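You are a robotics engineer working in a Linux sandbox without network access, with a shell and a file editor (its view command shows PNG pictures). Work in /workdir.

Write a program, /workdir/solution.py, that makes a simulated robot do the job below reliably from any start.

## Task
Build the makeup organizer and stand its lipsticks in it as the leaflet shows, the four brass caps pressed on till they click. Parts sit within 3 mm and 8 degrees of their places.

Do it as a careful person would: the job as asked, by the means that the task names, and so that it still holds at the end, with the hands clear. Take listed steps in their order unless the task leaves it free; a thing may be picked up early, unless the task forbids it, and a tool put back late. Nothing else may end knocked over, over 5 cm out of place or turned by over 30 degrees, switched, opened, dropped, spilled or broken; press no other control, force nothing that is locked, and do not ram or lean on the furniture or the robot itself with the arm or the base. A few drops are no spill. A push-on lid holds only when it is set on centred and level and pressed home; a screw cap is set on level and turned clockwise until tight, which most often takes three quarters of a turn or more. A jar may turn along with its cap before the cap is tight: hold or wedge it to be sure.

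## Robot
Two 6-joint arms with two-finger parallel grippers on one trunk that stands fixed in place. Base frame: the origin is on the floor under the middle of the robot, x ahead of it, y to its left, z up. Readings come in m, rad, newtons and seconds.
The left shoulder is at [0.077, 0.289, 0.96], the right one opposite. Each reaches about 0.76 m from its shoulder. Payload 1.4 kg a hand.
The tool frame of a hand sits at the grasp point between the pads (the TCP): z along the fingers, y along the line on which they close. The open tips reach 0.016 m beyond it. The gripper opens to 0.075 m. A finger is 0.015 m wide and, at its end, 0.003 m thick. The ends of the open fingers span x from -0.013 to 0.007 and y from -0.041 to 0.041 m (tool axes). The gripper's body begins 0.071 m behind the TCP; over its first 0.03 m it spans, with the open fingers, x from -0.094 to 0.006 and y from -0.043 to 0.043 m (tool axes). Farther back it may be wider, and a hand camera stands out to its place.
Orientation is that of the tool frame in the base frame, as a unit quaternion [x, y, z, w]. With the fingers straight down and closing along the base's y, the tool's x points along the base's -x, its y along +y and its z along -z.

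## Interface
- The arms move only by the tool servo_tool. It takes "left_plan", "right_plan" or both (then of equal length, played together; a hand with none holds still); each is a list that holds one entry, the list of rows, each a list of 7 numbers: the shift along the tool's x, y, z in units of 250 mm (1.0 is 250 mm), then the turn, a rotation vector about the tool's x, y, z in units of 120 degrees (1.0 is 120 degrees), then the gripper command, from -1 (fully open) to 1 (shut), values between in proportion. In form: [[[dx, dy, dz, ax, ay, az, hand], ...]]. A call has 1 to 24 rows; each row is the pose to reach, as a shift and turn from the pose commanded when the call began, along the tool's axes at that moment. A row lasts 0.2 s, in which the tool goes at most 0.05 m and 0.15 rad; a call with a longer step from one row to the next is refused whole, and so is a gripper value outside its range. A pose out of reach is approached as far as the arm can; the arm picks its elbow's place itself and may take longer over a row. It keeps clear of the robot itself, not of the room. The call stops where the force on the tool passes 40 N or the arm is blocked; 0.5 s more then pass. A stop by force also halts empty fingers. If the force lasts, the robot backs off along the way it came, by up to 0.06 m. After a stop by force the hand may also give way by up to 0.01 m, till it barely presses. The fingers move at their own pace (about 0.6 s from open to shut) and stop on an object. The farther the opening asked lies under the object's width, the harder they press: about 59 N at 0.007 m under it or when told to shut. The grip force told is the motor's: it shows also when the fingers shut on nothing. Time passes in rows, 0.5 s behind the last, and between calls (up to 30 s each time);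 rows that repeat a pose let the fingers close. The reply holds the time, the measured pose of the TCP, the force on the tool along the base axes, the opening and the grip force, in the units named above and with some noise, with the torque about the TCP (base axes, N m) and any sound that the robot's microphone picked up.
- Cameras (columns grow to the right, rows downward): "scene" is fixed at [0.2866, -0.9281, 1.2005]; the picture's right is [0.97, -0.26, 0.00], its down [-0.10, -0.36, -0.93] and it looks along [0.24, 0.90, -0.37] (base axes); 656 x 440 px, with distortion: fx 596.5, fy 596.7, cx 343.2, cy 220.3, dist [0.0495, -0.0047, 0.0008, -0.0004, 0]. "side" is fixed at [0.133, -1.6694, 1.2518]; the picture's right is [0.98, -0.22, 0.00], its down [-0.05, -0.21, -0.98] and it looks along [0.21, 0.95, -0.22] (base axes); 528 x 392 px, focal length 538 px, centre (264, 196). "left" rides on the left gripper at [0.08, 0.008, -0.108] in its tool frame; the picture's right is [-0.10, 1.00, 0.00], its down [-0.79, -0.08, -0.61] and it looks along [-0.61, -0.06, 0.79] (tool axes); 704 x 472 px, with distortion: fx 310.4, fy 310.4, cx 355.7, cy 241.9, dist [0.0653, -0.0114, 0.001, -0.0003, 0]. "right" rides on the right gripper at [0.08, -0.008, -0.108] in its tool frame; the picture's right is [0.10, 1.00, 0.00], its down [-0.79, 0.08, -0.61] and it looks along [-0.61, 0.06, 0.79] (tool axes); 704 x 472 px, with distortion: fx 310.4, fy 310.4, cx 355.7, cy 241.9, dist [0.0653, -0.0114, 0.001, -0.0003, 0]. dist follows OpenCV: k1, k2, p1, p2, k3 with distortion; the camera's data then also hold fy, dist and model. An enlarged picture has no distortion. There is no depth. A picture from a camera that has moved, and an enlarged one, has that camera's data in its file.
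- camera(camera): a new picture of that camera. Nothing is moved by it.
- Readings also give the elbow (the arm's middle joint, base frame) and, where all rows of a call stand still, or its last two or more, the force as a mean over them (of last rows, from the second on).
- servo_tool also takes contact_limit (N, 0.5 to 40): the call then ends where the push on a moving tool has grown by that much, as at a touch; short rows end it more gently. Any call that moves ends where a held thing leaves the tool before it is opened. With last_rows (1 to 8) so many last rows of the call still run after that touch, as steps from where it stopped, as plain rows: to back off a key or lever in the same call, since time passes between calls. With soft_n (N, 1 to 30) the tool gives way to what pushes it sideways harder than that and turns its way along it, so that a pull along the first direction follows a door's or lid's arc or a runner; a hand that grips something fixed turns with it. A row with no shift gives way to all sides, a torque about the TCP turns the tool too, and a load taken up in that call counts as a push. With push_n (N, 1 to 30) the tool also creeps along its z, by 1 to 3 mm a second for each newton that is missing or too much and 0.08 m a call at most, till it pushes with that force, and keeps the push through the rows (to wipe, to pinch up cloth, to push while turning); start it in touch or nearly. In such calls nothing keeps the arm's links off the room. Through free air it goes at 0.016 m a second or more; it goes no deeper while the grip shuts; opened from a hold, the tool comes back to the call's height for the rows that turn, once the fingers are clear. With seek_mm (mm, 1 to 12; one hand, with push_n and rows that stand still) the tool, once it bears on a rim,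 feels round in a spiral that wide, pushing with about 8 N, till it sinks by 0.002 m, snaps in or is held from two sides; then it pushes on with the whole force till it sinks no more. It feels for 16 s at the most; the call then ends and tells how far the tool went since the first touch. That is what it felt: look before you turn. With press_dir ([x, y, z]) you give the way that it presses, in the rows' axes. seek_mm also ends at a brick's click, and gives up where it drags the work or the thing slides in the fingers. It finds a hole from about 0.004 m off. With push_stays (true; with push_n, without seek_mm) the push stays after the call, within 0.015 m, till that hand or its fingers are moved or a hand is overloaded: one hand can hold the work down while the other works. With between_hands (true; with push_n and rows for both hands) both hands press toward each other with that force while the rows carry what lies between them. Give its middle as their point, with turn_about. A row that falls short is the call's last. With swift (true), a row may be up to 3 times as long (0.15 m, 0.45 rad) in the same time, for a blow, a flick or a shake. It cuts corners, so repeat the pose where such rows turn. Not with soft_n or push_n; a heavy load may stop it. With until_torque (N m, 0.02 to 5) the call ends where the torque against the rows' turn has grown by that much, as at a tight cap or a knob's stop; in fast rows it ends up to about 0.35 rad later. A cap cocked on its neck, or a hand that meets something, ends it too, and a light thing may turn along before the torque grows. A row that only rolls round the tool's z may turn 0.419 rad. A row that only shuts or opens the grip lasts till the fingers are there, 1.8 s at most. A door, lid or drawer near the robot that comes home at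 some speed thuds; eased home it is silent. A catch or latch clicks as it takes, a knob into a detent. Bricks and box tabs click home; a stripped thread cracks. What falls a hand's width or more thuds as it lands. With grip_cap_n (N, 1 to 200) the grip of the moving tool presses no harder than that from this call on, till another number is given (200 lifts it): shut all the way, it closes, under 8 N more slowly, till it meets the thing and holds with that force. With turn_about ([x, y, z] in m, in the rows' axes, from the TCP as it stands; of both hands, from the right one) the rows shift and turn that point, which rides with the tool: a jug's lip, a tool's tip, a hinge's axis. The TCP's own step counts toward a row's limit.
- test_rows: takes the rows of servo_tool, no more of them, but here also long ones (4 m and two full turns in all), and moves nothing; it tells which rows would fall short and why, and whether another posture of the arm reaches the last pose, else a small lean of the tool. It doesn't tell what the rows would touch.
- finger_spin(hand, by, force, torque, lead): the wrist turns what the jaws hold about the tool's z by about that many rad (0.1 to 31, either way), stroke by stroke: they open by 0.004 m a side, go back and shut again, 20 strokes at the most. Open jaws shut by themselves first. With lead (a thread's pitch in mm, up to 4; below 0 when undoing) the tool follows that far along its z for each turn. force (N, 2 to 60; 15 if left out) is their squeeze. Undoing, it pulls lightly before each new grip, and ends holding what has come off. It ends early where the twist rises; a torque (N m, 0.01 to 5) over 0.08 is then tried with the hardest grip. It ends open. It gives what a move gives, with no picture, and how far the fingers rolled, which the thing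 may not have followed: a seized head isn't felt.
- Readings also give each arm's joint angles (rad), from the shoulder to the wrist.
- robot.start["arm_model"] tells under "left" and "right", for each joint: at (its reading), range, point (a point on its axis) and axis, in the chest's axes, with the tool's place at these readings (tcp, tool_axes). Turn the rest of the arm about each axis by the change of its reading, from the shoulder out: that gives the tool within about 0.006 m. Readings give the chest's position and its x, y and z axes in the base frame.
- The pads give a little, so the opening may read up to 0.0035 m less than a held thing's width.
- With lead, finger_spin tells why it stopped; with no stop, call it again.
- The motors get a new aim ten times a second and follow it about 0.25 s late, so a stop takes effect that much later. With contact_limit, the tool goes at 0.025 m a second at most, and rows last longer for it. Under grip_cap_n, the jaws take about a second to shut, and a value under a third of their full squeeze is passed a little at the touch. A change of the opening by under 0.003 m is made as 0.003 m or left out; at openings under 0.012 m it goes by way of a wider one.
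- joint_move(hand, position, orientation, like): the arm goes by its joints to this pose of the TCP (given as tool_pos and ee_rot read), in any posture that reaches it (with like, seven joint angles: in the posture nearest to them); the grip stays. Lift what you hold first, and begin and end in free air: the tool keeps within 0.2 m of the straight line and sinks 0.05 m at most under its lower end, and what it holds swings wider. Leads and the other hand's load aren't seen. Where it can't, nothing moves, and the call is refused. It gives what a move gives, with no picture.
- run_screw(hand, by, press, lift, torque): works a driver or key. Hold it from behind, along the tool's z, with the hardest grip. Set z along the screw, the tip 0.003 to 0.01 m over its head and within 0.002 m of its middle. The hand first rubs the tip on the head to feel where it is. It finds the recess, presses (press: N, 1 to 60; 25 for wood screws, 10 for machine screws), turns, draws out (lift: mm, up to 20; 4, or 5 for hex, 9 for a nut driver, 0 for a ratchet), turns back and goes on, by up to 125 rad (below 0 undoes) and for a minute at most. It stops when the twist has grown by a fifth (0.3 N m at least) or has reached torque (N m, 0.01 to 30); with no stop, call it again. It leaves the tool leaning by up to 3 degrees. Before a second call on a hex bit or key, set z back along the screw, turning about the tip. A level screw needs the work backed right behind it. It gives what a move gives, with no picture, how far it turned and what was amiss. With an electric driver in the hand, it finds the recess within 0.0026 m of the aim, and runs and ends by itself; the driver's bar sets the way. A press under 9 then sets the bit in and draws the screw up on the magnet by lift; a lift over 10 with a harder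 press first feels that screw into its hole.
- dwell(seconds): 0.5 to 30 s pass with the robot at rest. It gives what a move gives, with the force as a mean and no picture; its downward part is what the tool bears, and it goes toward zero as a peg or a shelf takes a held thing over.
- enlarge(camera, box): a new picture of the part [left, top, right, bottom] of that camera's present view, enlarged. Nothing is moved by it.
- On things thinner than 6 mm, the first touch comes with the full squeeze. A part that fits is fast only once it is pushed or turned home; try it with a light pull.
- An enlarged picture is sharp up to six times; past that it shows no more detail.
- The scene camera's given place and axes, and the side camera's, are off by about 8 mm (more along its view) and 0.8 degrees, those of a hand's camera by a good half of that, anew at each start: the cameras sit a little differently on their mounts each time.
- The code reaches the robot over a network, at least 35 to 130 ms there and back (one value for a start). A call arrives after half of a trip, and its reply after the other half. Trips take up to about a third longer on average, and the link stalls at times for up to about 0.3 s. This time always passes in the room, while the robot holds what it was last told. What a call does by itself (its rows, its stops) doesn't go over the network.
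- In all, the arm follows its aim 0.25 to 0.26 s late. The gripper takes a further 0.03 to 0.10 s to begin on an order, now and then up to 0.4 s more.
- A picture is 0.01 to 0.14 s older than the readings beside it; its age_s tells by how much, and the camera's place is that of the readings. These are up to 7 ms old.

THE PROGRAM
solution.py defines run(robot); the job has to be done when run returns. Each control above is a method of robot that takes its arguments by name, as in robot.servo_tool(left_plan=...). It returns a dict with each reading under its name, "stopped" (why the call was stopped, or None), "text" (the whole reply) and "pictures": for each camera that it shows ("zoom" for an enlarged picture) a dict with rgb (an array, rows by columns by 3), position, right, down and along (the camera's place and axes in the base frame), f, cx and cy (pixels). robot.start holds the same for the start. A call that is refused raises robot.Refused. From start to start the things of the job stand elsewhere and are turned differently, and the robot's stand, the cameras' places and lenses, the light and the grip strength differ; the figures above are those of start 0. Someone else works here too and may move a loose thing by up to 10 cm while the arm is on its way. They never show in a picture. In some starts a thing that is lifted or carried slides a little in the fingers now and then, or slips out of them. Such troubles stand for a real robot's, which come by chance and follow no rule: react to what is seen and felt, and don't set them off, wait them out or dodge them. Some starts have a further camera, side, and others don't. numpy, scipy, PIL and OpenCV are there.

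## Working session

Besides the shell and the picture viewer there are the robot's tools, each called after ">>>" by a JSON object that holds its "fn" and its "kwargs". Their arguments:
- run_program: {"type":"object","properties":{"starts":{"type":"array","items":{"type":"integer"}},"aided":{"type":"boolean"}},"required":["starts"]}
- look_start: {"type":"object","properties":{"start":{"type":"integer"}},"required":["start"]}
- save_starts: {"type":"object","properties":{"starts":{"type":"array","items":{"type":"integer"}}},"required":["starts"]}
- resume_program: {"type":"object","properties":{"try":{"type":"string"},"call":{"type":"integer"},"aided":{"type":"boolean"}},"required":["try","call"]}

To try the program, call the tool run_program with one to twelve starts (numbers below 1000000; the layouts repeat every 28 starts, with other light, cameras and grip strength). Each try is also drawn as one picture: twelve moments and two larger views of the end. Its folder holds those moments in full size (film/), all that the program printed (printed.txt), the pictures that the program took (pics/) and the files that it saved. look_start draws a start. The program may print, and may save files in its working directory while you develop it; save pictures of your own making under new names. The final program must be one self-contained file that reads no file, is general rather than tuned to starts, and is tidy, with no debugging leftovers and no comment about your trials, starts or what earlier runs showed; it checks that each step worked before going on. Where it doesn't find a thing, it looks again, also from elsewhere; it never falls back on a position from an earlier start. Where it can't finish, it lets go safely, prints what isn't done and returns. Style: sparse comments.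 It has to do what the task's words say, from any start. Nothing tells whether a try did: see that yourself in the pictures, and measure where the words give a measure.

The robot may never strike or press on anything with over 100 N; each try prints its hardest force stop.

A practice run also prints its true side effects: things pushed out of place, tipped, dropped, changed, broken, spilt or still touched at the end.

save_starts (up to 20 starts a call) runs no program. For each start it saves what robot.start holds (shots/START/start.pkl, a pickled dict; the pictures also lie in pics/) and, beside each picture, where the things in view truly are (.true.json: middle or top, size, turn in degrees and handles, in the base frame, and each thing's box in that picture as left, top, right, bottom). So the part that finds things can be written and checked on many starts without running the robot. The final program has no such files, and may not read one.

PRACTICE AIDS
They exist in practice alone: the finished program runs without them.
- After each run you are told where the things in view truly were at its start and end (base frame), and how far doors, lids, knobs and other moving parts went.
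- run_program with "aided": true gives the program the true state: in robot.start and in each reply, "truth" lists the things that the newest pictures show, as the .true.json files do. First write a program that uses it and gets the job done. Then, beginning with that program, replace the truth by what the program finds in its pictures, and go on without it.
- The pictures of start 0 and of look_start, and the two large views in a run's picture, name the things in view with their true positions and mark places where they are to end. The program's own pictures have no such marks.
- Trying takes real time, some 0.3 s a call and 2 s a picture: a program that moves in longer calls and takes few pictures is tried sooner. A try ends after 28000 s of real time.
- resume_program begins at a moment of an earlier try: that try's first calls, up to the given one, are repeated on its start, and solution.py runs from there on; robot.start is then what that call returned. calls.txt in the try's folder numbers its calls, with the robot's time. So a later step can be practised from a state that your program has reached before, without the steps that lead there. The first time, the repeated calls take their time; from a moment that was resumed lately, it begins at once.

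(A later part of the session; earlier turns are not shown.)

>>> {"fn": "run_program", "kwargs": {"starts": [205,216,207,209,211,213,215,217,220,221,223,225], "aided": true}}

```text
start 205: the program ran to its end; ended at 3109 s after 1476 calls; force stops 0; side effects: none; picture: runs/037_start205/film.png
truly, at the start (base frame, m): organizer base middle [0.579, 0.026, 0.78], turned 99.0 degrees; bamboo wall panel middle [0.533, -0.205, 0.773], turned -99.0 degrees; bamboo wall panel middle [0.526, -0.25, 0.773], turned -99.0 degrees; bamboo wall panel middle [0.519, -0.294, 0.773], turned -99.0 degrees; organizer deck middle [0.631, 0.357, 0.755], turned 98.0 degrees; small pink drawer middle [0.435, 0.412, 0.763], turned -82.0 degrees; small pink drawer middle [0.416, 0.253, 0.763], turned -93.0 degrees; long divider middle [0.636, -0.212, 0.762], turned 9.0 degrees; short divider middle [0.512, -0.334, 0.762], turned -99.0 degrees; short divider middle [0.506, -0.373, 0.762], turned -99.0 degrees; framed mirror panel middle [0.676, -0.206, 0.8], turned -81.0 degrees; green brush cup middle [0.79, -0.252, 0.777], turned 45.0 degrees; red lipstick tube middle [0.402, -0.115, 0.778], turned -175.0 degrees; purple lipstick tube middle [0.398, 0.112, 0.778], turned -122.0 degrees; orange lipstick tube middle [0.396, 0.061, 0.778], turned -154.0 degrees; brass rod cap middle [0.413, -0.202, 0.747], turned 50.0 degrees
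truly, at the end (base frame, m): organizer base middle [0.498, -0.046, 0.78], turned 154.0 degrees; bamboo wall panel middle [0.589, -0.089, 0.776], turned -26.0 degrees; bamboo wall panel middle [0.498, -0.046, 0.776], turned -25.0 degrees; bamboo wall panel middle [0.408, -0.003, 0.776], turned -25.0 degrees; organizer deck middle [0.497, -0.046, 0.819], turned 154.0 degrees; small pink drawer middle [0.455, -0.02, 0.777], turned 154.0 degrees; small pink drawer middle [0.547, -0.063, 0.777], turned 154.0 degrees; long divider middle [0.541, -0.052, 0.829], turned 64.0 degrees; short divider middle [0.554, -0.058, 0.829], turned -26.0 degrees; short divider middle [0.471, -0.448, 0.762], turned -109.0 degrees; framed mirror panel middle [0.477, -0.088, 0.867], turned 154.0 degrees; green brush cup middle [0.45, -0.01, 0.849], turned 4.0 degrees; red lipstick tube middle [0.575, -0.051, 0.85], turned -83.0 degrees; purple lipstick tube middle [0.547, -0.039, 0.85], turned -61.0 degrees; orange lipstick tube middle [0.522, -0.027, 0.85], turned 15.0 degrees; brass rod cap middle [0.586, -0.144, 0.819], turned -18.0 degrees
Trouble: the drawer is not where it was
Trouble: the fingers missed the short divider
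Trouble: the short divider is not where it was
Trouble: the short divider is not where it was
Trouble: the fingers missed the short divider
Trouble: the short divider is not where it was
Trouble: the short divider is not where it was
Trouble: the short divider is not where it was
Trouble: the short divider is not where it was
Trouble: the short divider has moved
Trouble: the short divider is not where it was
Trouble: the short divider is not where it was
Trouble: the short divider is not where it was
Trouble: the short divider is not where it was
Trouble: the short divider is not where it was
Trouble: the short divider is not where it was
Trouble: the short divider is not where it was
Trouble: the short divider is not where it was
Trouble: the short divider is not where it was
Trouble: the short divider is not where it was
Trouble: the fingers missed the short divider
Trouble: the cup is not where it was
Trouble: the mirror rack has moved
Trouble: the mirror rack has moved
Not done: short divider
Not done: the mirror's rack is not back in its place.

start 216: the program ran to its end; ended at 1935 s after 1094 calls; force stops 0; side effects: none; picture: runs/037_start216/film.png
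truly, at the start (base frame, m): organizer base middle [0.628, -0.042, 0.78], turned -99.0 degrees; bamboo wall panel middle [0.54, -0.301, 0.773], turned -95.0 degrees; bamboo wall panel middle [0.536, -0.345, 0.773], turned -95.0 degrees; bamboo wall panel middle [0.531, -0.39, 0.773], turned -95.0 degrees; organizer deck middle [0.645, 0.324, 0.755], turned 112.0 degrees; small pink drawer middle [0.417, 0.351, 0.763], turned 104.0 degrees; small pink drawer middle [0.418, 0.155, 0.763], turned -84.0 degrees; long divider middle [0.748, -0.267, 0.762], turned -2.0 degrees; short divider middle [0.528, -0.43, 0.762], turned -95.0 degrees; short divider middle [0.524, -0.47, 0.762], turned -95.0 degrees; framed mirror panel middle [0.788, -0.268, 0.8], turned -92.0 degrees; green brush cup middle [0.419, -0.286, 0.777], turned -98.0 degrees; red lipstick tube middle [0.516, 0.111, 0.778], turned -89.0 degrees; purple lipstick tube middle [0.474, -0.042, 0.778], turned -20.0 degrees; orange lipstick tube middle [0.447, -0.103, 0.778], turned 69.0 degrees; brass rod cap middle [0.513, -0.202, 0.747], turned -175.0 degrees
truly, at the end (base frame, m): organizer base middle [0.479, -0.025, 0.78], turned -93.0 degrees; bamboo wall panel middle [0.478, -0.025, 0.776], turned -93.0 degrees; bamboo wall panel middle [0.474, -0.125, 0.776], turned -93.0 degrees; bamboo wall panel middle [0.483, 0.075, 0.776], turned -93.0 degrees; organizer deck middle [0.478, -0.025, 0.819], turned -93.0 degrees; small pink drawer middle [0.476, 0.026, 0.777], turned -93.0 degrees; small pink drawer middle [0.471, -0.074, 0.777], turned -93.0 degrees; long divider middle [0.467, 0.018, 0.829], turned -3.0 degrees; short divider middle [0.468, 0.032, 0.829], turned -93.0 degrees; short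 divider middle [0.466, 0.003, 0.829], turned -93.0 degrees; framed mirror panel middle [0.524, -0.027, 0.867], turned -93.0 degrees; green brush cup middle [0.464, -0.082, 0.849], turned 10.0 degrees; red lipstick tube middle [0.456, 0.047, 0.85], turned -31.0 degrees; purple lipstick tube middle [0.453, 0.019, 0.85], turned -8.0 degrees; orange lipstick tube middle [0.451, -0.011, 0.85], turned 137.0 degrees; brass rod cap middle [0.423, -0.145, 0.819], turned -149.0 degrees
Trouble: the drawer is not shut
Trouble: the drawer is not shut
Trouble: the fingers missed the long divider
The organizer is built.
Not done: the mirror's rack is not back in its place.

start 207: the program ran to its end; ended at 1462 s after 830 calls; force stops 0; side effects: none; picture: runs/037_start207/film.png
truly, at the start (base frame, m): organizer base middle [0.514, 0.247, 0.78], turned -83.0 degrees; bamboo wall panel middle [0.412, 0.032, 0.773], turned -124.0 degrees; bamboo wall panel middle [0.387, -0.005, 0.773], turned -124.0 degrees; bamboo wall panel middle [0.362, -0.043, 0.773], turned -124.0 degrees; organizer deck middle [0.518, 0.558, 0.755], turned -89.0 degrees; small pink drawer middle [0.329, 0.718, 0.763], turned 154.0 degrees; small pink drawer middle [0.347, 0.462, 0.763], turned -76.0 degrees; long divider middle [0.505, -0.026, 0.762], turned -1.0 degrees; short divider middle [0.34, -0.076, 0.762], turned -124.0 degrees; short divider middle [0.317, -0.109, 0.762], turned -124.0 degrees; framed mirror panel middle [0.545, -0.027, 0.8], turned -91.0 degrees; green brush cup middle [0.517, -0.187, 0.777], turned 166.0 degrees; red lipstick tube middle [0.309, 0.243, 0.778], turned 20.0 degrees; purple lipstick tube middle [0.361, 0.246, 0.778], turned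 14.0 degrees; orange lipstick tube middle [0.274, 0.329, 0.778], turned 102.0 degrees; brass rod cap middle [0.649, 0.021, 0.747], turned -50.0 degrees
truly, at the end (base frame, m): organizer base middle [0.498, 0.238, 0.78], turned -74.0 degrees; bamboo wall panel middle [0.525, 0.141, 0.776], turned -74.0 degrees; bamboo wall panel middle [0.47, 0.334, 0.776], turned -74.0 degrees; organizer deck middle [0.497, 0.238, 0.819], turned -74.0 degrees; small pink drawer middle [0.479, 0.284, 0.777], turned -74.0 degrees; small pink drawer middle [0.506, 0.187, 0.777], turned -74.0 degrees; long divider middle [0.472, 0.274, 0.829], turned 16.0 degrees; short divider middle [0.468, 0.288, 0.829], turned -74.0 degrees; short divider middle [0.476, 0.26, 0.829], turned -74.0 degrees; framed mirror panel middle [0.541, 0.251, 0.867], turned -74.0 degrees; green brush cup middle [0.501, 0.178, 0.849], turned -120.0 degrees; red lipstick tube middle [0.45, 0.298, 0.85], turned 82.0 degrees; purple lipstick tube middle [0.458, 0.272, 0.85], turned -27.0 degrees; orange lipstick tube middle [0.468, 0.244, 0.85], turned -77.0 degrees; brass rod cap middle [0.417, 0.342, 0.819], turned -110.0 degrees; brass rod cap middle [0.513, 0.369, 0.819], turned -58.0 degrees
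Trouble: the fingers missed the cap
Trouble: the fingers missed the cap
Trouble: the drawer is not shut
Trouble: the short divider has moved
The organizer is built.

start 209: the program ran to its end; ended at 1527 s after 816 calls; force stops 0; side effects: none; picture: runs/037_start209/film.png
truly, at the start (base frame, m): organizer base middle [0.562, 0.01, 0.78], turned 80.0 degrees; bamboo wall panel middle [0.424, -0.268, 0.773], turned -79.0 degrees; bamboo wall panel middle [0.433, -0.312, 0.773], turned -79.0 degrees; bamboo wall panel middle [0.442, -0.356, 0.773], turned -79.0 degrees; organizer deck middle [0.57, 0.357, 0.755], turned -100.0 degrees; small pink drawer middle [0.302, 0.359, 0.763], turned -175.0 degrees; small pink drawer middle [0.288, 0.086, 0.763], turned -100.0 degrees; long divider middle [0.619, -0.288, 0.762], turned -3.0 degrees; short divider middle [0.45, -0.396, 0.762], turned -79.0 degrees; short divider middle [0.458, -0.435, 0.762], turned -79.0 degrees; framed mirror panel middle [0.659, -0.29, 0.8], turned -93.0 degrees; green brush cup middle [0.323, -0.381, 0.777], turned 69.0 degrees; red lipstick tube middle [0.531, -0.213, 0.778], turned 144.0 degrees; purple lipstick tube middle [0.442, 0.124, 0.778], turned 154.0 degrees; orange lipstick tube middle [0.34, -0.046, 0.778], turned -179.0 degrees; brass rod cap middle [0.246, -0.017, 0.747], turned -1.0 degrees
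truly, at the end (base frame, m): organizer base middle [0.427, -0.05, 0.78], turned 163.0 degrees; bamboo wall panel middle [0.331, -0.022, 0.776], turned -17.0 degrees; bamboo wall panel middle [0.427, -0.05, 0.776], turned -17.0 degrees; bamboo wall panel middle [0.523, -0.078, 0.776], turned -17.0 degrees; organizer deck middle [0.427, -0.051, 0.819], turned 163.0 degrees; small pink drawer middle [0.381, -0.031, 0.777], turned 163.0 degrees; small pink drawer middle [0.476, -0.059, 0.777], turned 163.0 degrees; long divider middle [0.471, -0.049, 0.829], turned -107.0 degrees; short divider middle [0.485, -0.053, 0.829], turned -16.0 degrees; short divider middle [0.458, -0.045, 0.829], turned -16.0 degrees; framed mirror panel middle [0.415, -0.095, 0.867], turned 163.0 degrees; green brush cup middle [0.375, -0.023, 0.849], turned 52.0 degrees; red lipstick tube middle [0.503, -0.044, 0.85], turned 141.0 degrees; purple lipstick tube middle [0.476, -0.036, 0.85], turned 28.0 degrees; orange lipstick tube middle [0.448, -0.027, 0.85], turned 75.0 degrees; brass rod cap middle [0.558, -0.037, 0.819], turned 57.0 degrees
The organizer is built.

start 211: the program ran to its end; ended at 2609 s after 1000 calls; force stops 0; side effects: none; picture: runs/037_start211/film.png
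truly, at the start (base frame, m): organizer base middle [0.605, -0.048, 0.78], turned -84.0 degrees; bamboo wall panel middle [0.478, -0.27, 0.773], turned -101.0 degrees; bamboo wall panel middle [0.469, -0.314, 0.773], turned -101.0 degrees; bamboo wall panel middle [0.461, -0.358, 0.773], turned -101.0 degrees; organizer deck middle [0.624, 0.295, 0.755], turned -95.0 degrees; small pink drawer middle [0.417, 0.398, 0.763], turned -130.0 degrees; small pink drawer middle [0.423, 0.158, 0.763], turned -85.0 degrees; long divider middle [0.615, -0.329, 0.762], turned 11.0 degrees; short divider middle [0.453, -0.398, 0.762], turned -101.0 degrees; short divider middle [0.445, -0.437, 0.762], turned -101.0 degrees; framed mirror panel middle [0.654, -0.322, 0.8], turned -79.0 degrees; green brush cup middle [0.751, -0.362, 0.777], turned -44.0 degrees; red lipstick tube middle [0.445, 0.021, 0.778], turned -44.0 degrees; purple lipstick tube middle [0.586, -0.444, 0.778], turned -41.0 degrees; orange lipstick tube middle [0.466, -0.047, 0.778], turned -102.0 degrees; brass rod cap middle [0.713, -0.205, 0.747], turned -20.0 degrees
truly, at the end (base frame, m): organizer base middle [0.452, -0.061, 0.78], turned -103.0 degrees; bamboo wall panel middle [0.474, 0.036, 0.776], turned -103.0 degrees; bamboo wall panel middle [0.457, -0.039, 0.758], turned -100.0 degrees; bamboo wall panel middle [0.429, -0.158, 0.776], turned -103.0 degrees; organizer deck middle [0.624, 0.295, 0.755], turned -95.0 degrees; small pink drawer middle [0.417, 0.398, 0.763], turned -130.0 degrees; small pink drawer middle [0.423, 0.158, 0.763], turned -85.0 degrees; long divider middle [0.615, -0.329, 0.762], turned 11.0 degrees; short divider middle [0.452, -0.401, 0.762], turned -101.0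 degrees; short divider middle [0.444, -0.44, 0.762], turned -101.0 degrees; framed mirror panel middle [0.654, -0.322, 0.8], turned -79.0 degrees; green brush cup middle [0.751, -0.362, 0.777], turned -44.0 degrees; red lipstick tube middle [0.439, 0.564, 0.778], turned 31.0 degrees; purple lipstick tube middle [0.586, -0.444, 0.778], turned -41.0 degrees; orange lipstick tube middle [0.413, -0.535, 0.778], turned 122.0 degrees; brass rod cap middle [0.713, -0.205, 0.747], turned -20.0 degrees
Trouble: no way to move the wall
Trouble: no way to move the wall
Trouble: no way to move the wall
Trouble: no way to move the wall
Trouble: no way to move the wall
Trouble: no way to move the wall
Trouble: no way to move the wall
Trouble: no way to move the wall
Trouble: no way to move the wall
Trouble: no way to move the wall
Trouble: no way to move the wall
Trouble: no way to move the wall
Trouble: no way to move the wall
Trouble: no way to move the wall
Trouble: no way to move the wall
Trouble: no way to move the wall
Trouble: no way to move the wall
Trouble: no way to move the wall
Trouble: no way to move the wall
Trouble: no way to move the wall
Trouble: no way to move the wall
Not done: wall, deck, cap, cap, cap, cap, drawer, drawer, long divider, short divider, short divider, cup, mirror, red lipstick, purple lipstick, orange lipstick

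start 213: the program ran to its end; ended at 3405 s after 1553 calls; force stops 0; side effects: none; picture: runs/037_start213/film.png
truly, at the start (base frame, m): organizer base middle [0.559, -0.065, 0.78], turned -86.0 degrees; bamboo wall panel middle [0.459, -0.274, 0.773], turned -82.0 degrees; bamboo wall panel middle [0.465, -0.318, 0.773], turned -82.0 degrees; bamboo wall panel middle [0.471, -0.363, 0.773], turned -82.0 degrees; organizer deck middle [0.667, 0.388, 0.755], turned -85.0 degrees; small pink drawer middle [0.457, 0.279, 0.763], turned -91.0 degrees; small pink drawer middle [0.397, 0.06, 0.763], turned 4.0 degrees; long divider middle [0.628, -0.303, 0.762], turned 12.0 degrees; short divider middle [0.476, -0.403, 0.762], turned -82.0 degrees; short divider middle [0.481, -0.442, 0.762], turned -82.0 degrees; framed mirror panel middle [0.667, -0.294, 0.8], turned -78.0 degrees; green brush cup middle [0.71, -0.435, 0.777], turned -24.0 degrees; red lipstick tube middle [0.486, 0.176, 0.778], turned 4.0 degrees; purple lipstick tube middle [0.372, -0.371, 0.778], turned 137.0 degrees; orange lipstick tube middle [0.431, -0.042, 0.778], turned 145.0 degrees; brass rod cap middle [0.657, -0.16, 0.747], turned 156.0 degrees
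truly, at the end (base frame, m): organizer base middle [0.494, -0.022, 0.78], turned -87.0 degrees; bamboo wall panel middle [0.5, -0.122, 0.776], turned -87.0 degrees; bamboo wall panel middle [0.495, -0.022, 0.776], turned -87.0 degrees; bamboo wall panel middle [0.489, 0.078, 0.776], turned -87.0 degrees; organizer deck middle [0.495, -0.022, 0.819], turned -87.0 degrees; small pink drawer middle [0.486, 0.027, 0.777], turned -87.0 degrees; small pink drawer middle [0.491, -0.073, 0.777], turned -85.0 degrees; long divider middle [0.479, 0.019, 0.829], turned 3.0 degrees; short divider middle [0.478, 0.033, 0.829], turned -87.0 degrees; short divider middle [0.48, 0.005, 0.829], turned -87.0 degrees; framed mirror panel middle [0.66, -0.246, 0.757], turned -134.0 degrees; green brush cup middle [0.487, -0.08, 0.849], turned -42.0 degrees; red lipstick tube middle [0.486, 0.176, 0.778], turned 4.0 degrees; purple lipstick tube middle [0.465, 0.019, 0.85], turned 97.0 degrees; orange lipstick tube middle [0.385, -0.533, 0.778], turned 151.0 degrees; brass rod cap middle [0.537, 0.102, 0.819], turned -172.0 degrees
Trouble: the right arm was stopped: stopped in row 6 (right hand): the held thing left the tool; the commanded pose is now the measured one
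Trouble: a part is not to be found
Trouble: a part is not to be found
Trouble: a part is not to be found
Trouble: a part is not to be found
Trouble: a part is not to be found
Trouble: a part is not to be found
CAPPED
Not done: mirror, red lipstick, orange lipstick
Not done: the mirror's rack is not back in its place.

start 215: the program ran to its end; ended at 1684 s after 894 calls; force stops 0; side effects: none; picture: runs/037_start215/film.png
truly, at the start (base frame, m): organizer base middle [0.579, -0.072, 0.78], turned -7.0 degrees; bamboo wall panel middle [0.538, -0.194, 0.773], turned -85.0 degrees; bamboo wall panel middle [0.542, -0.239, 0.773], turned -85.0 degrees; bamboo wall panel middle [0.547, -0.283, 0.773], turned -85.0 degrees; organizer deck middle [0.64, 0.199, 0.755], turned 87.0 degrees; small pink drawer middle [0.446, 0.444, 0.763], turned -160.0 degrees; small pink drawer middle [0.46, 0.269, 0.763], turned -73.0 degrees; long divider middle [0.657, -0.271, 0.762], turned 22.0 degrees; short divider middle [0.551, -0.323, 0.762], turned -85.0 degrees; short divider middle [0.554, -0.363, 0.762], turned -85.0 degrees; framed mirror panel middle [0.694, -0.256, 0.8], turned -68.0 degrees; green brush cup middle [0.382, -0.304, 0.777], turned -19.0 degrees; red lipstick tube middle [0.44, 0.058, 0.778], turned -103.0 degrees; purple lipstick tube middle [0.439, -0.423, 0.778], turned -82.0 degrees; orange lipstick tube middle [0.405, 0.001, 0.778], turned 173.0 degrees; brass rod cap middle [0.465, -0.372, 0.747], turned -176.0 degrees
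truly, at the end (base frame, m): organizer base middle [0.47, 0.032, 0.78], turned -75.0 degrees; bamboo wall panel middle [0.445, 0.129, 0.776], turned -75.0 degrees; bamboo wall panel middle [0.471, 0.032, 0.776], turned -75.0 degrees; bamboo wall panel middle [0.496, -0.065, 0.776], turned -75.0 degrees; organizer deck middle [0.471, 0.033, 0.819], turned -75.0 degrees; small pink drawer middle [0.453, 0.079, 0.777], turned -75.0 degrees; small pink drawer middle [0.478, -0.019, 0.777], turned -76.0 degrees; long divider middle [0.446, 0.07, 0.829], turned -165.0 degrees; short divider middle [0.443, 0.084, 0.829], turned -75.0 degrees; short divider middle [0.45, 0.055, 0.829], turned -75.0 degrees; framed mirror panel middle [0.516, 0.045, 0.867], turned -76.0 degrees; green brush cup middle [0.473, -0.026, 0.849], turned -74.0 degrees; red lipstick tube middle [0.425, 0.095, 0.85], turned -84.0 degrees; purple lipstick tube middle [0.432, 0.066, 0.85], turned 52.0 degrees; orange lipstick tube middle [0.441, 0.039, 0.85], turned -128.0 degrees; brass rod cap middle [0.453, -0.099, 0.819], turned 93.0 degrees
Trouble: the drawer is not shut
The organizer is built.

start 217: the program ran to its end; ended at 1381 s after 774 calls; force stops 0; side effects: none; picture: runs/037_start217/film.png
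truly, at the start (base frame, m): organizer base middle [0.557, -0.108, 0.78], turned 95.0 degrees; bamboo wall panel middle [0.472, -0.296, 0.773], turned -97.0 degrees; bamboo wall panel middle [0.466, -0.341, 0.773], turned -97.0 degrees; bamboo wall panel middle [0.461, -0.385, 0.773], turned -97.0 degrees; organizer deck middle [0.573, 0.218, 0.755], turned -90.0 degrees; small pink drawer middle [0.402, 0.272, 0.763], turned -89.0 degrees; small pink drawer middle [0.381, 0.133, 0.763], turned -103.0 degrees; long divider middle [0.681, -0.318, 0.762], turned 12.0 degrees; short divider middle [0.456, -0.425, 0.762], turned -97.0 degrees; short divider middle [0.451, -0.465, 0.762], turned -97.0 degrees; framed mirror panel middle [0.72, -0.31, 0.8], turned -78.0 degrees; green brush cup middle [0.671, -0.536, 0.777], turned 133.0 degrees; red lipstick tube middle [0.407, -0.092, 0.778], turned -163.0 degrees; purple lipstick tube middle [0.333, -0.449, 0.778], turned 160.0 degrees; orange lipstick tube middle [0.423, -0.224, 0.778], turned -175.0 degrees; brass rod cap middle [0.314, -0.549, 0.747], turned 8.0 degrees
truly, at the end (base frame, m): organizer base middle [0.478, -0.049, 0.78], turned -17.0 degrees; bamboo wall panel middle [0.574, -0.078, 0.776], turned -17.0 degrees; bamboo wall panel middle [0.383, -0.021, 0.776], turned -17.0 degrees; bamboo wall panel middle [0.478, -0.049, 0.776], turned -17.0 degrees; organizer deck middle [0.478, -0.05, 0.819], turned -17.0 degrees; small pink drawer middle [0.525, -0.068, 0.777], turned -17.0 degrees; small pink drawer middle [0.429, -0.04, 0.777], turned -17.0 degrees; long divider middle [0.435, -0.052, 0.829], turned 73.0 degrees; short divider middle [0.449, -0.056, 0.829], turned -17.0 degrees;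 short divider middle [0.421, -0.047, 0.829], turned -17.0 degrees; framed mirror panel middle [0.492, -0.006, 0.867], turned -16.0 degrees; green brush cup middle [0.531, -0.077, 0.849], turned 162.0 degrees; red lipstick tube middle [0.403, -0.057, 0.85], turned 52.0 degrees; purple lipstick tube middle [0.43, -0.065, 0.85], turned -55.0 degrees; orange lipstick tube middle [0.459, -0.072, 0.85], turned 103.0 degrees; brass rod cap middle [0.347, -0.062, 0.819], turned 154.0 degrees
The organizer is built.

start 220: the program ran to its end; ended at 1470 s after 776 calls; force stops 0; side effects: none; picture: runs/037_start220/film.png
truly, at the start (base frame, m): organizer base middle [0.601, 0.016, 0.78], turned -175.0 degrees; bamboo wall panel middle [0.533, -0.203, 0.773], turned -86.0 degrees; bamboo wall panel middle [0.537, -0.248, 0.773], turned -86.0 degrees; bamboo wall panel middle [0.54, -0.293, 0.773], turned -86.0 degrees; organizer deck middle [0.626, 0.354, 0.755], turned -86.0 degrees; small pink drawer middle [0.468, 0.459, 0.763], turned 15.0 degrees; small pink drawer middle [0.437, 0.295, 0.763], turned -93.0 degrees; long divider middle [0.71, -0.194, 0.762], turned -11.0 degrees; short divider middle [0.543, -0.332, 0.762], turned -86.0 degrees; short divider middle [0.546, -0.372, 0.762], turned -86.0 degrees; framed mirror panel middle [0.749, -0.202, 0.8], turned -101.0 degrees; green brush cup middle [0.619, -0.125, 0.777], turned -70.0 degrees; red lipstick tube middle [0.39, -0.053, 0.778], turned -168.0 degrees; purple lipstick tube middle [0.377, -0.292, 0.778], turned 72.0 degrees; orange lipstick tube middle [0.423, 0.142, 0.778], turned -42.0 degrees; brass rod cap middle [0.48, 0.156, 0.747], turned -18.0 degrees
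truly, at the end (base frame, m): organizer base middle [0.453, 0.02, 0.78], turned -85.0 degrees; bamboo wall panel middle [0.445, 0.12, 0.776], turned -85.0 degrees; bamboo wall panel middle [0.461, -0.079, 0.776], turned -85.0 degrees; bamboo wall panel middle [0.453, 0.02, 0.776], turned -86.0 degrees; organizer deck middle [0.453, 0.021, 0.819], turned -85.0 degrees; small pink drawer middle [0.452, -0.029, 0.777], turned -86.0 degrees; small pink drawer middle [0.444, 0.071, 0.777], turned -85.0 degrees; long divider middle [0.436, 0.061, 0.829], turned 5.0 degrees; short divider middle [0.437, 0.047, 0.829], turned -85.0 degrees; short divider middle [0.434, 0.076, 0.829], turned -85.0 degrees; framed mirror panel middle [0.498, 0.026, 0.867], turned -85.0 degrees; green brush cup middle [0.446, -0.038, 0.849], turned -6.0 degrees; red lipstick tube middle [0.419, 0.09, 0.85], turned 147.0 degrees; purple lipstick tube middle [0.421, 0.061, 0.85], turned 29.0 degrees; orange lipstick tube middle [0.423, 0.032, 0.85], turned -173.0 degrees; brass rod cap middle [0.393, 0.138, 0.819], turned -56.0 degrees
Trouble: the deck is not where it was
The organizer is built.

start 221: the program ran to its end; ended at 1602 s after 925 calls; force stops 0; side effects: none; picture: runs/037_start221/film.png
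truly, at the start (base frame, m): organizer base middle [0.575, 0.028, 0.78], turned -87.0 degrees; bamboo wall panel middle [0.525, -0.16, 0.773], turned -90.0 degrees; bamboo wall panel middle [0.525, -0.205, 0.773], turned -90.0 degrees; bamboo wall panel middle [0.525, -0.25, 0.773], turned -90.0 degrees; organizer deck middle [0.742, 0.429, 0.755], turned 155.0 degrees; small pink drawer middle [0.484, 0.499, 0.763], turned -167.0 degrees; small pink drawer middle [0.422, 0.3, 0.763], turned -72.0 degrees; long divider middle [0.686, -0.125, 0.762], turned -2.0 degrees; short divider middle [0.525, -0.29, 0.762], turned -90.0 degrees; short divider middle [0.525, -0.33, 0.762], turned -90.0 degrees; framed mirror panel middle [0.726, -0.126, 0.8], turned -92.0 degrees; green brush cup middle [0.651, -0.448, 0.777], turned -152.0 degrees; red lipstick tube middle [0.429, -0.064, 0.778], turned -16.0 degrees; purple lipstick tube middle [0.382, -0.27, 0.778], turned 41.0 degrees; orange lipstick tube middle [0.444, 0.098, 0.778], turned 95.0 degrees; brass rod cap middle [0.396, 0.214, 0.747], turned 21.0 degrees
truly, at the end (base frame, m): organizer base middle [0.463, 0.023, 0.78], turned -76.0 degrees; bamboo wall panel middle [0.438, 0.12, 0.776], turned -76.0 degrees; bamboo wall panel middle [0.463, 0.023, 0.776], turned -75.0 degrees; bamboo wall panel middle [0.488, -0.074, 0.776], turned -76.0 degrees; organizer deck middle [0.464, 0.022, 0.819], turned -76.0 degrees; small pink drawer middle [0.445, 0.07, 0.777], turned -75.0 degrees; small pink drawer middle [0.471, -0.028, 0.777], turned -76.0 degrees; long divider middle [0.439, 0.06, 0.829], turned 14.0 degrees; short divider middle [0.435, 0.074, 0.829], turned -76.0 degrees; short divider middle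 [0.443, 0.045, 0.829], turned -76.0 degrees; framed mirror panel middle [0.508, 0.033, 0.867], turned -76.0 degrees; green brush cup middle [0.467, -0.037, 0.849], turned -64.0 degrees; red lipstick tube middle [0.42, 0.083, 0.85], turned 178.0 degrees; purple lipstick tube middle [0.426, 0.055, 0.85], turned -5.0 degrees; orange lipstick tube middle [0.433, 0.028, 0.85], turned 138.0 degrees; brass rod cap middle [0.384, 0.128, 0.819], turned 35.0 degrees
Trouble: the cap is not where it was
The organizer is built.

start 223: the program ran to its end; ended at 1455 s after 774 calls; force stops 0; side effects: none; picture: runs/037_start223/film.png
truly, at the start (base frame, m): organizer base middle [0.541, -0.086, 0.78], turned -80.0 degrees; bamboo wall panel middle [0.479, -0.287, 0.773], turned -99.0 degrees; bamboo wall panel middle [0.471, -0.332, 0.773], turned -99.0 degrees; bamboo wall panel middle [0.464, -0.376, 0.773], turned -99.0 degrees; organizer deck middle [0.65, 0.316, 0.755], turned -98.0 degrees; small pink drawer middle [0.471, 0.363, 0.763], turned -44.0 degrees; small pink drawer middle [0.381, 0.197, 0.763], turned -69.0 degrees; long divider middle [0.591, -0.332, 0.762], turned -29.0 degrees; short divider middle [0.458, -0.416, 0.762], turned -99.0 degrees; short divider middle [0.451, -0.455, 0.762], turned -99.0 degrees; framed mirror panel middle [0.626, -0.352, 0.8], turned -119.0 degrees; green brush cup middle [0.337, -0.409, 0.777], turned 90.0 degrees; red lipstick tube middle [0.38, 0.05, 0.778], turned -99.0 degrees; purple lipstick tube middle [0.383, -0.015, 0.778], turned 138.0 degrees; orange lipstick tube middle [0.384, -0.118, 0.778], turned -82.0 degrees; brass rod cap middle [0.371, -0.283, 0.747], turned 109.0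 degrees
truly, at the end (base frame, m): organizer base middle [0.487, -0.096, 0.78], turned -92.0 degrees; bamboo wall panel middle [0.491, 0.005, 0.776], turned -92.0 degrees; bamboo wall panel middle [0.486, -0.096, 0.776], turned -92.0 degrees; bamboo wall panel middle [0.482, -0.196, 0.776], turned -92.0 degrees; organizer deck middle [0.487, -0.096, 0.819], turned -92.0 degrees; small pink drawer middle [0.484, -0.045, 0.777], turned -92.0 degrees; small pink drawer middle [0.48, -0.146, 0.777], turned -92.0 degrees; long divider middle [0.474, -0.053, 0.829], turned -2.0 degrees; short divider middle [0.474, -0.068, 0.829], turned -92.0 degrees; short divider middle [0.475, -0.039, 0.829], turned -92.0 degrees; framed mirror panel middle [0.532, -0.099, 0.867], turned -92.0 degrees; green brush cup middle [0.472, -0.154, 0.849], turned -142.0 degrees; red lipstick tube middle [0.461, -0.024, 0.85], turned -57.0 degrees; purple lipstick tube middle [0.459, -0.054, 0.85], turned 143.0 degrees; orange lipstick tube middle [0.458, -0.083, 0.85], turned 52.0 degrees; brass rod cap middle [0.542, 0.024, 0.819], turned -131.0 degrees
The organizer is built.

start 225: the program ran to its end; ended at 1446 s after 797 calls; force stops 0; side effects: none; picture: runs/037_start225/film.png
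truly, at the start (base frame, m): organizer base middle [0.552, 0.17, 0.78], turned 4.0 degrees; bamboo wall panel middle [0.491, -0.121, 0.773], turned -88.0 degrees; bamboo wall panel middle [0.492, -0.166, 0.773], turned -88.0 degrees; bamboo wall panel middle [0.494, -0.211, 0.773], turned -88.0 degrees; organizer deck middle [0.611, 0.42, 0.755], turned -89.0 degrees; small pink drawer middle [0.44, 0.547, 0.763], turned 116.0 degrees; small pink drawer middle [0.42, 0.353, 0.763], turned -112.0 degrees; long divider middle [0.595, -0.128, 0.762], turned 1.0 degrees; short divider middle [0.495, -0.251, 0.762], turned -88.0 degrees; short divider middle [0.497, -0.291, 0.762], turned -88.0 degrees; framed mirror panel middle [0.635, -0.127, 0.8], turned -89.0 degrees; green brush cup middle [0.402, -0.368, 0.777], turned -6.0 degrees; red lipstick tube middle [0.333, 0.185, 0.778], turned 152.0 degrees; purple lipstick tube middle [0.761, -0.158, 0.778], turned 45.0 degrees; orange lipstick tube middle [0.47, -0.003, 0.778], turned 120.0 degrees; brass rod cap middle [0.547, 0.002, 0.747], turned 107.0 degrees
truly, at the end (base frame, m): organizer base middle [0.475, 0.059, 0.78], turned -89.0 degrees; bamboo wall panel middle [0.472, 0.159, 0.776], turned -89.0 degrees; bamboo wall panel middle [0.475, 0.059, 0.776], turned -89.0 degrees; bamboo wall panel middle [0.478, -0.041, 0.776], turned -89.0 degrees; organizer deck middle [0.475, 0.059, 0.819], turned -89.0 degrees; small pink drawer middle [0.471, 0.01, 0.777], turned -89.0 degrees; small pink drawer middle [0.468, 0.109, 0.777], turned -89.0 degrees; long divider middle [0.46, 0.101, 0.829], turned 1.0 degrees; short divider middle [0.46, 0.087, 0.829], turned -89.0 degrees; short divider middle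 [0.46, 0.116, 0.829], turned -89.0 degrees; framed mirror panel middle [0.521, 0.059, 0.867], turned -89.0 degrees; green brush cup middle [0.465, 0.001, 0.849], turned -49.0 degrees; red lipstick tube middle [0.444, 0.129, 0.85], turned -175.0 degrees; purple lipstick tube middle [0.445, 0.1, 0.85], turned 61.0 degrees; orange lipstick tube middle [0.446, 0.071, 0.85], turned 151.0 degrees; brass rod cap middle [0.422, 0.18, 0.819], turned -26.0 degrees
The organizer is built.
```

```bash
cd /workdir; grep -n "took\|placed\|TROUBLE\|inspected\|dragged\|caught\|now at" runs/037_start211/log.txt | cut -c1-190 | head -50
```

```text
91:took wall miss 0.8 gap 7.2 51.7
136:   caught 2 [-2.42 -2.61  3.97  0.   -0.77  1.45]
140:   caught 2 [-2.13 -1.7   2.81  0.35  0.04  0.36]
143:placed wall [-0.16  0.53  0.94  1.7   0.17  0.19]
152:took red lipstick miss 0.2 gap 19.5 24.8
163:placed red lipstick [-0.19  1.48 -0.05 -0.02  0.09  0.  ]
171:took orange lipstick miss 0.9 gap 19.5 24.3
185:placed orange lipstick [ 2.97  0.35 -0.02  0.05  0.06 -0.  ]
193:took cap miss 2.3 gap 13.3 52.2
206:placed cap [-0.78  0.16 -0.03 -0.03 -0.01 -0.  ]
214:took cap miss 0.9 gap 13.0 51.5
225:placed cap [ 0.94 -0.11 -0.02 -0.02 -0.02 -0.  ]
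232:took wall miss 1.1 gap 7.2 52.4
233:dragged base [-6.56 10.67  0.72  0.71 -0.53  3.51]
238:now at [ 0.46 -0.03  0.75] -92.95554761420802
247:took wall miss 0.9 gap 7.2 52.0
293:placed wall [-2.84 -0.23 -4.56 -5.75  2.81  6.3 ]
299:   inspected wall 1 False [ 0.3  -2.3  13.64 -2.77 -9.53  2.27] [1.06 0.75 1.55 0.66 0.56 0.52]
307:took wall miss 1.5 gap 7.2 52.1
345:placed wall [-0.3   1.18  1.85  3.83 -0.29 -1.29]
351:   inspected wall 1 False [-1.68  4.33  2.42  2.11  4.28 -2.13] [0.58 0.67 0.94 0.46 0.38 0.3 ]
360:took wall miss 0.9 gap 7.2 52.1
396:placed wall [-0.55  2.12  3.42  0.07 -0.92  0.2 ]
401:   inspected wall 1 False [-2.7   6.09 -0.18  0.39  0.44  0.14] [0.39 0.47 0.74 0.32 0.25 0.23]
410:took wall miss 1.2 gap 7.2 51.9
447:   caught 2 [-9.8  -1.56  0.91 -0.34  0.16  0.2 ]
450:placed wall [-0.3   1.91 -2.54 -1.17  2.6  -0.02]
457:   inspected wall 1 False [ 0.41  2.48 -3.79 -0.6   0.01  0.86] [1.15 1.   1.09 0.54 0.83 0.35]
464:took wall miss 1.4 gap 7.2 51.9
490:   caught 2 [-7.57 -1.5   1.18 -0.56 -0.06 -0.12]
493:placed wall [-0.67  1.95  3.29 -0.88 -0.22 -0.63]
498:   inspected wall 1 False [-3.94  3.18  2.15  0.38  0.58 -0.77] [0.4  0.51 0.78 0.34 0.25 0.24]
508:took wall miss 0.6 gap 7.2 51.4
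540:   caught 2 [-4.31 -1.17  2.49 -0.48  0.03 -0.01]
544:placed wall [-0.12  2.98 -2.79 -0.36  7.85 -0.2 ]
548:   inspected wall 1 False [ 1.03  3.3  -5.1  -0.83  4.45  0.28] [1.14 1.09 1.4  0.76 0.98 0.37]
557:took wall miss 1.1 gap 7.2 52.0
590:placed wall [ 0.09  0.65 -1.38 -0.47  0.76 -0.27]
606:took wall miss 1.4 gap 7.2 52.4
646:placed wall [1.81 5.38 3.67 0.29 0.52 0.01]
650:   inspected wall 1 False [ 1.28  3.04  4.36  0.79 -0.31 -0.06] [0.34 0.34 0.52 0.22 0.25 0.2 ]
657:took wall miss 1.0 gap 7.2 52.3
691:   caught 2 [-3.71  0.37  2.98 -0.26  0.13  2.01]
715:placed wall [-0.54  0.23  0.53 -1.15  0.06 -0.48]
718:TROUBLE no way to move the wall 
726:took wall miss 0.8 gap 7.2 52.1
727:dragged base [-2.09 -1.45  0.25  0.3   0.31  1.58]
732:now at [ 0.48 -0.04  0.74] -97.53186463474908
736:TROUBLE no way to move the wall 
743:took wall miss 0.8 gap 7.2 51.4
```

```bash
cd /workdir; grep -n "took\|placed\|TROUBLE\|dragged\|caught\|now at\|nudge\|GIVE" runs/037_start205/log.txt | cut -c1-150 | sed -n 1,200p | awk 'NR>30' | head -120
```

```text
504:now at [ 0.64 -0.22  0.74] 98.80116838643899
513:took cap miss 0.8 gap 12.9 56.9
543:placed cap [-0.02  0.    0.01 -0.01  0.02  0.  ]
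550:TROUBLE the drawer is not where it was 
574:took drawer miss 0.9 gap 2.2 56.7
609:placed drawer [-0.69 -1.38 58.59 -1.35 -0.82 -0.56]
632:took drawer miss 0.5 gap 2.2 57.2
675:placed drawer [-2.37 -0.27 54.06  0.38  0.65 -0.26]
698:took long divider miss 3.1 gap 1.9 56.9
730:placed long divider [-0.13 -0.11  0.23  1.45  0.05  0.42]
753:took short divider miss 0.7 gap 0.0 43.5
754:TROUBLE the fingers missed the short divider 
787:TROUBLE the short divider is not where it was 
814:TROUBLE the short divider is not where it was 
832:took short divider miss 1.0 gap 1.9 57.4
855:   caught 2 [-0.7  -1.7   1.03 -0.26  0.01 -0.25]
858:placed short divider [-0.47 -0.17  0.27  0.11 -0.66  0.01]
875:took short divider miss 0.9 gap 0.0 43.1
876:TROUBLE the fingers missed the short divider 
903:TROUBLE the short divider is not where it was 
925:TROUBLE the short divider is not where it was 
945:TROUBLE the short divider is not where it was 
965:TROUBLE the short divider is not where it was 
995:TROUBLE the short divider has moved 
1010:TROUBLE the short divider is not where it was 
1025:TROUBLE the short divider is not where it was 
1040:TROUBLE the short divider is not where it was 
1055:TROUBLE the short divider is not where it was 
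1077:TROUBLE the short divider is not where it was 
1097:TROUBLE the short divider is not where it was 
1114:TROUBLE the short divider is not where it was 
1130:TROUBLE the short divider is not where it was 
1145:TROUBLE the short divider is not where it was 
1160:TROUBLE the short divider is not where it was 
1180:took short divider miss 1.2 gap 0.0 43.9
1181:TROUBLE the fingers missed the short divider 
1190:GIVE UP ['short divider']
1199:TROUBLE the cup is not where it was 
1209:took mirror miss 1.0 gap 4.4 57.4
1242:placed mirror [-0.47 -0.06  0.28 -0.21 -0.2  -0.01]
1251:took cup miss 2.4 gap 49.2 14.2
1298:placed cup [ 0.14 -0.21 -0.05  0.06 -0.    0.  ]
1305:took purple lipstick miss 0.4 gap 19.2 21.9
1329:placed purple lipstick [ 0.44 -0.37  0.1  -0.15 -0.03 -0.  ]
1336:took orange lipstick miss 1.1 gap 19.6 21.6
1373:placed orange lipstick [-0.52 -0.25  0.34  0.1  -0.04  0.  ]
1384:took red lipstick miss 0.8 gap 19.6 21.3
1410:placed red lipstick [ 1.13  0.15 -0.02  0.01  0.01 -0.  ]
1419:took orange lipstick miss 0.9 gap 19.2 21.1
1441:placed orange lipstick [ 1.07 -0.57  0.33 -0.03 -0.13 -0.  ]
1443:nudges: tried 228 best 0.61
1448:nudge right [-10.62 -23.97  16.46]
1451:nudged [ -1.47 -21.64  15.22] 4.980309528438039
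1453:nudges: tried 77 best 0.75
1458:nudge right [-17.48   5.77  16.46]
1462:nudged [-9.9  13.11  7.16] 4.7258380986578326
1464:nudges: tried 400 best 1.30
1468:TROUBLE the mirror rack has moved 
1469:nudges: tried 200 best 0.46
1474:nudge right [-17.48   5.77  16.46]
1478:nudged [-10.63  -5.31   5.86] 4.574462289697859
1480:nudges: tried 91 best 0.66
1485:nudge right [-17.48   5.77  16.46]
1489:nudged [-4.71 -4.91  2.92] 4.471459269971837
1491:nudges: tried 228 best 0.76
1496:nudge right [-17.48   5.77  16.46]
1500:nudged [-6.11 -6.57  4.28] 4.319654377348786
1502:nudges: tried 214 best 0.24
1509:nudge right [12.25 12.63 16.46]
1513:nudged [ 5.73 17.18 18.71] 3.6553536126519863
1515:nudges: tried 95 best 0.71
1521:nudge right [-17.48   5.77  16.46]
1524:nudged [-18.77  -9.8   14.27] 3.1832908133278592
1526:nudges: tried 143 best 0.74
1532:nudge right [12.25 12.63 16.46]
1535:nudged [-0.15 13.44 15.6 ] 2.6708941448059247
1537:nudges: tried 92 best 0.77
1542:nudge right [12.25 12.63 16.46]
1545:nudged [15.4  12.94 11.57] 2.2910916336435583
1547:nudges: tried 247 best 0.46
1551:TROUBLE the mirror rack has moved 
1552:nudges: tried 307 best 0.65
1557:nudge right [ -8.27 -15.47   5.91]
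1561:nudged [ -2.18 -13.2    2.25] 2.216634806161665
1563:nudges: tried 266 best 0.43
1568:nudge right [12.25 12.63 16.46]
1571:nudged [ 3.3  18.22 16.74] 1.6971710759358882
1573:nudges: tried 80 best 0.51
1578:nudge right [ -9.21 -15.89   3.13]
1581:nudged [ -5.97 -14.78   0.23] 1.6556684658202336
1583:nudges: tried 272 best 0.48
1588:nudge right [-9.46  3.02  8.71]
1592:nudged [-15.52  -2.52  11.31] 1.2938955408031894
1594:nudges: tried 118 best 0.54
1600:nudge right [-15.26  -9.63   0.27]
1603:nudged [-14.92  -5.56  -0.31] 1.2983055100494385
1605:nudges: tried 129 best 0.78
1610:nudge right [-15.26  -9.63   0.27]
1613:nudged [-14.47  -8.25   2.25] 1.2381233161011882
1615:nudges: tried 51 best 0.57
1620:nudge right [12.25 12.63 16.46]
1624:nudged [-5.61  6.87  4.6 ] 1.2043799263681463
1626:nudges: tried 400 best 1.10
1670:took red lipstick miss 1.2 gap 19.6 21.2
1683:placed red lipstick [ 0.85 -1.64 -0.06 -0.01  0.27  0.  ]
1694:took purple lipstick miss 0.7 gap 19.6 21.1
1705:placed purple lipstick [ 1.55 -1.54  0.03  0.08  0.24 -0.  ]
1718:took short divider miss 1.5 gap 1.9 57.1
1778:   caught 2 [ 1.49  0.87 19.41 -0.55  0.32  0.07]
1817:placed short divider [ 0.14  0.02 -0.34 -0.16  0.54 -1.51]
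1824:took purple lipstick miss 0.9 gap 19.2 20.8
1849:placed purple lipstick [ 1.26  0.13 -0.06  0.01  0.01 -0.  ]
1856:took red lipstick miss 0.9 gap 19.6 21.6
1880:placed red lipstick [-1.06 -0.33 -0.13 -0.01 -0.02 -0.  ]
```

```bash
cd /workdir; grep -n "took\|placed\|TROUBLE\|dragged\|caught\|now at\|nudge\|GIVE" runs/037_start213/log.txt | cut -c1-170 | tail -42; echo; grep -n "nudge\|END rack\|dragged mirror\|took long\|took mirror" runs/037_start216/log.txt | cut -c1-170
```

```text
226:now at [ 0.5  -0.01  0.74] -85.09856583328556
234:took wall miss 0.7 gap 7.0 53.1
274:placed wall [ 0.48  0.22  0.12 -0.03 -0.39  0.48]
281:took wall miss 0.9 gap 7.0 52.7
317:placed wall [-0.39  0.39 -0.09  0.1  -0.02 -0.18]
324:took deck miss 1.2 gap 6.7 53.0
369:placed deck [-0.17  0.17  0.13  0.11  0.02  0.11]
376:took cap miss 0.8 gap 13.0 52.8
395:placed cap [-0.01 -0.03  0.02 -0.01 -0.   -0.  ]
402:took cap miss 0.5 gap 13.3 52.9
419:placed cap [ 0.04  0.    0.02  0.01  0.   -0.  ]
426:took cap miss 1.3 gap 13.0 52.8
457:placed cap [-0.03 -0.02  0.01 -0.    0.    0.  ]
464:took cap miss 1.0 gap 13.0 52.9
492:placed cap [-0.02  0.02 -0.    0.    0.01 -0.  ]
499:took drawer miss 0.8 gap 2.3 53.6
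534:placed drawer [ 0.58  0.17 57.17 -1.26  0.19  0.49]
556:took drawer miss 0.6 gap 2.3 52.8
597:placed drawer [ 1.7  -0.68 52.63  1.14  1.7  -0.63]
618:took long divider miss 0.6 gap 1.7 52.8
655:   caught 2 [ 1.69  0.73 14.84 -0.19 -3.81 -3.07]
663:   caught 2 [ 6.18  0.49 19.08  0.05 -1.28 -1.7 ]
697:   caught 2 [ 0.83 -0.17 16.78 -0.3  -3.85 -3.3 ]
708:   caught 2 [ 5.58  3.05 20.59 -0.14 -1.24 -3.64]
736:placed long divider [ 0.12  0.67 -0.1   0.26  0.35 -0.3 ]
743:took short divider miss 1.5 gap 2.0 53.1
769:placed short divider [-0.13  0.19  0.42  0.11 -0.57  0.01]
776:took short divider miss 1.1 gap 1.7 53.1
803:placed short divider [ 0.23  0.16  0.34 -0.09 -0.06 -0.05]
815:took cup miss 1.2 gap 49.3 14.9
842:placed cup [-0.03 -0.11 -0.22 -1.12  0.05  0.  ]
849:took mirror miss 0.7 gap 4.6 52.5
855:TROUBLE the right arm was stopped: stopped in row 6 (right hand): the held thing left the tool; the commanded pose is now the measured one 
1265:TROUBLE a part is not to be found 
1466:TROUBLE a part is not to be found 
1676:TROUBLE a part is not to be found 
1886:TROUBLE a part is not to be found 
2086:TROUBLE a part is not to be found 
2288:TROUBLE a part is not to be found 
2289:GIVE UP ['mirror']
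2297:took purple lipstick miss 0.9 gap 19.4 21.1
2333:placed purple lipstick [-0.02  0.7   0.08  0.01 -0.02  0.  ]

760:took long divider miss 0.9 gap 0.0 38.1
772:took long divider miss 2.8 gap 1.8 50.9
860:took long divider miss 1.6 gap 2.1 51.0
1002:took mirror miss 0.7 gap 4.6 50.8
1103:took mirror miss 1.3 gap 4.6 50.9
1238:nudges: tried 400 best 1.11
1243:nudge right [ 19.12 -17.1   16.46]
1246:nudged [10.78 -1.85  7.01] 2.3008912652090614
1248:nudges: tried 400 best 1.05
1253:nudge right [ 19.12 -17.1   16.46]
1256:nudged [14.96 -1.53  9.49] 2.018476255684953
1258:nudges: tried 400 best 1.47
1263:nudge right [ 19.12 -17.1   16.46]
1266:nudged [15.36 -3.66 10.63] 1.7981258750108502
1268:nudges: tried 400 best 1.64
1273:nudge right [-17.35  30.    -5.91]
1276:nudged [-12.8   27.91  -1.97] 1.797101587076722
1278:nudges: tried 400 best 1.63
1283:nudge right [ 19.12 -17.1   16.46]
1286:nudged [19.66 -4.28 12.14] 1.7787292138734851
1288:nudges: tried 400 best 1.68
1329:END rack [ 77.7  -39.37 -38.32]
```

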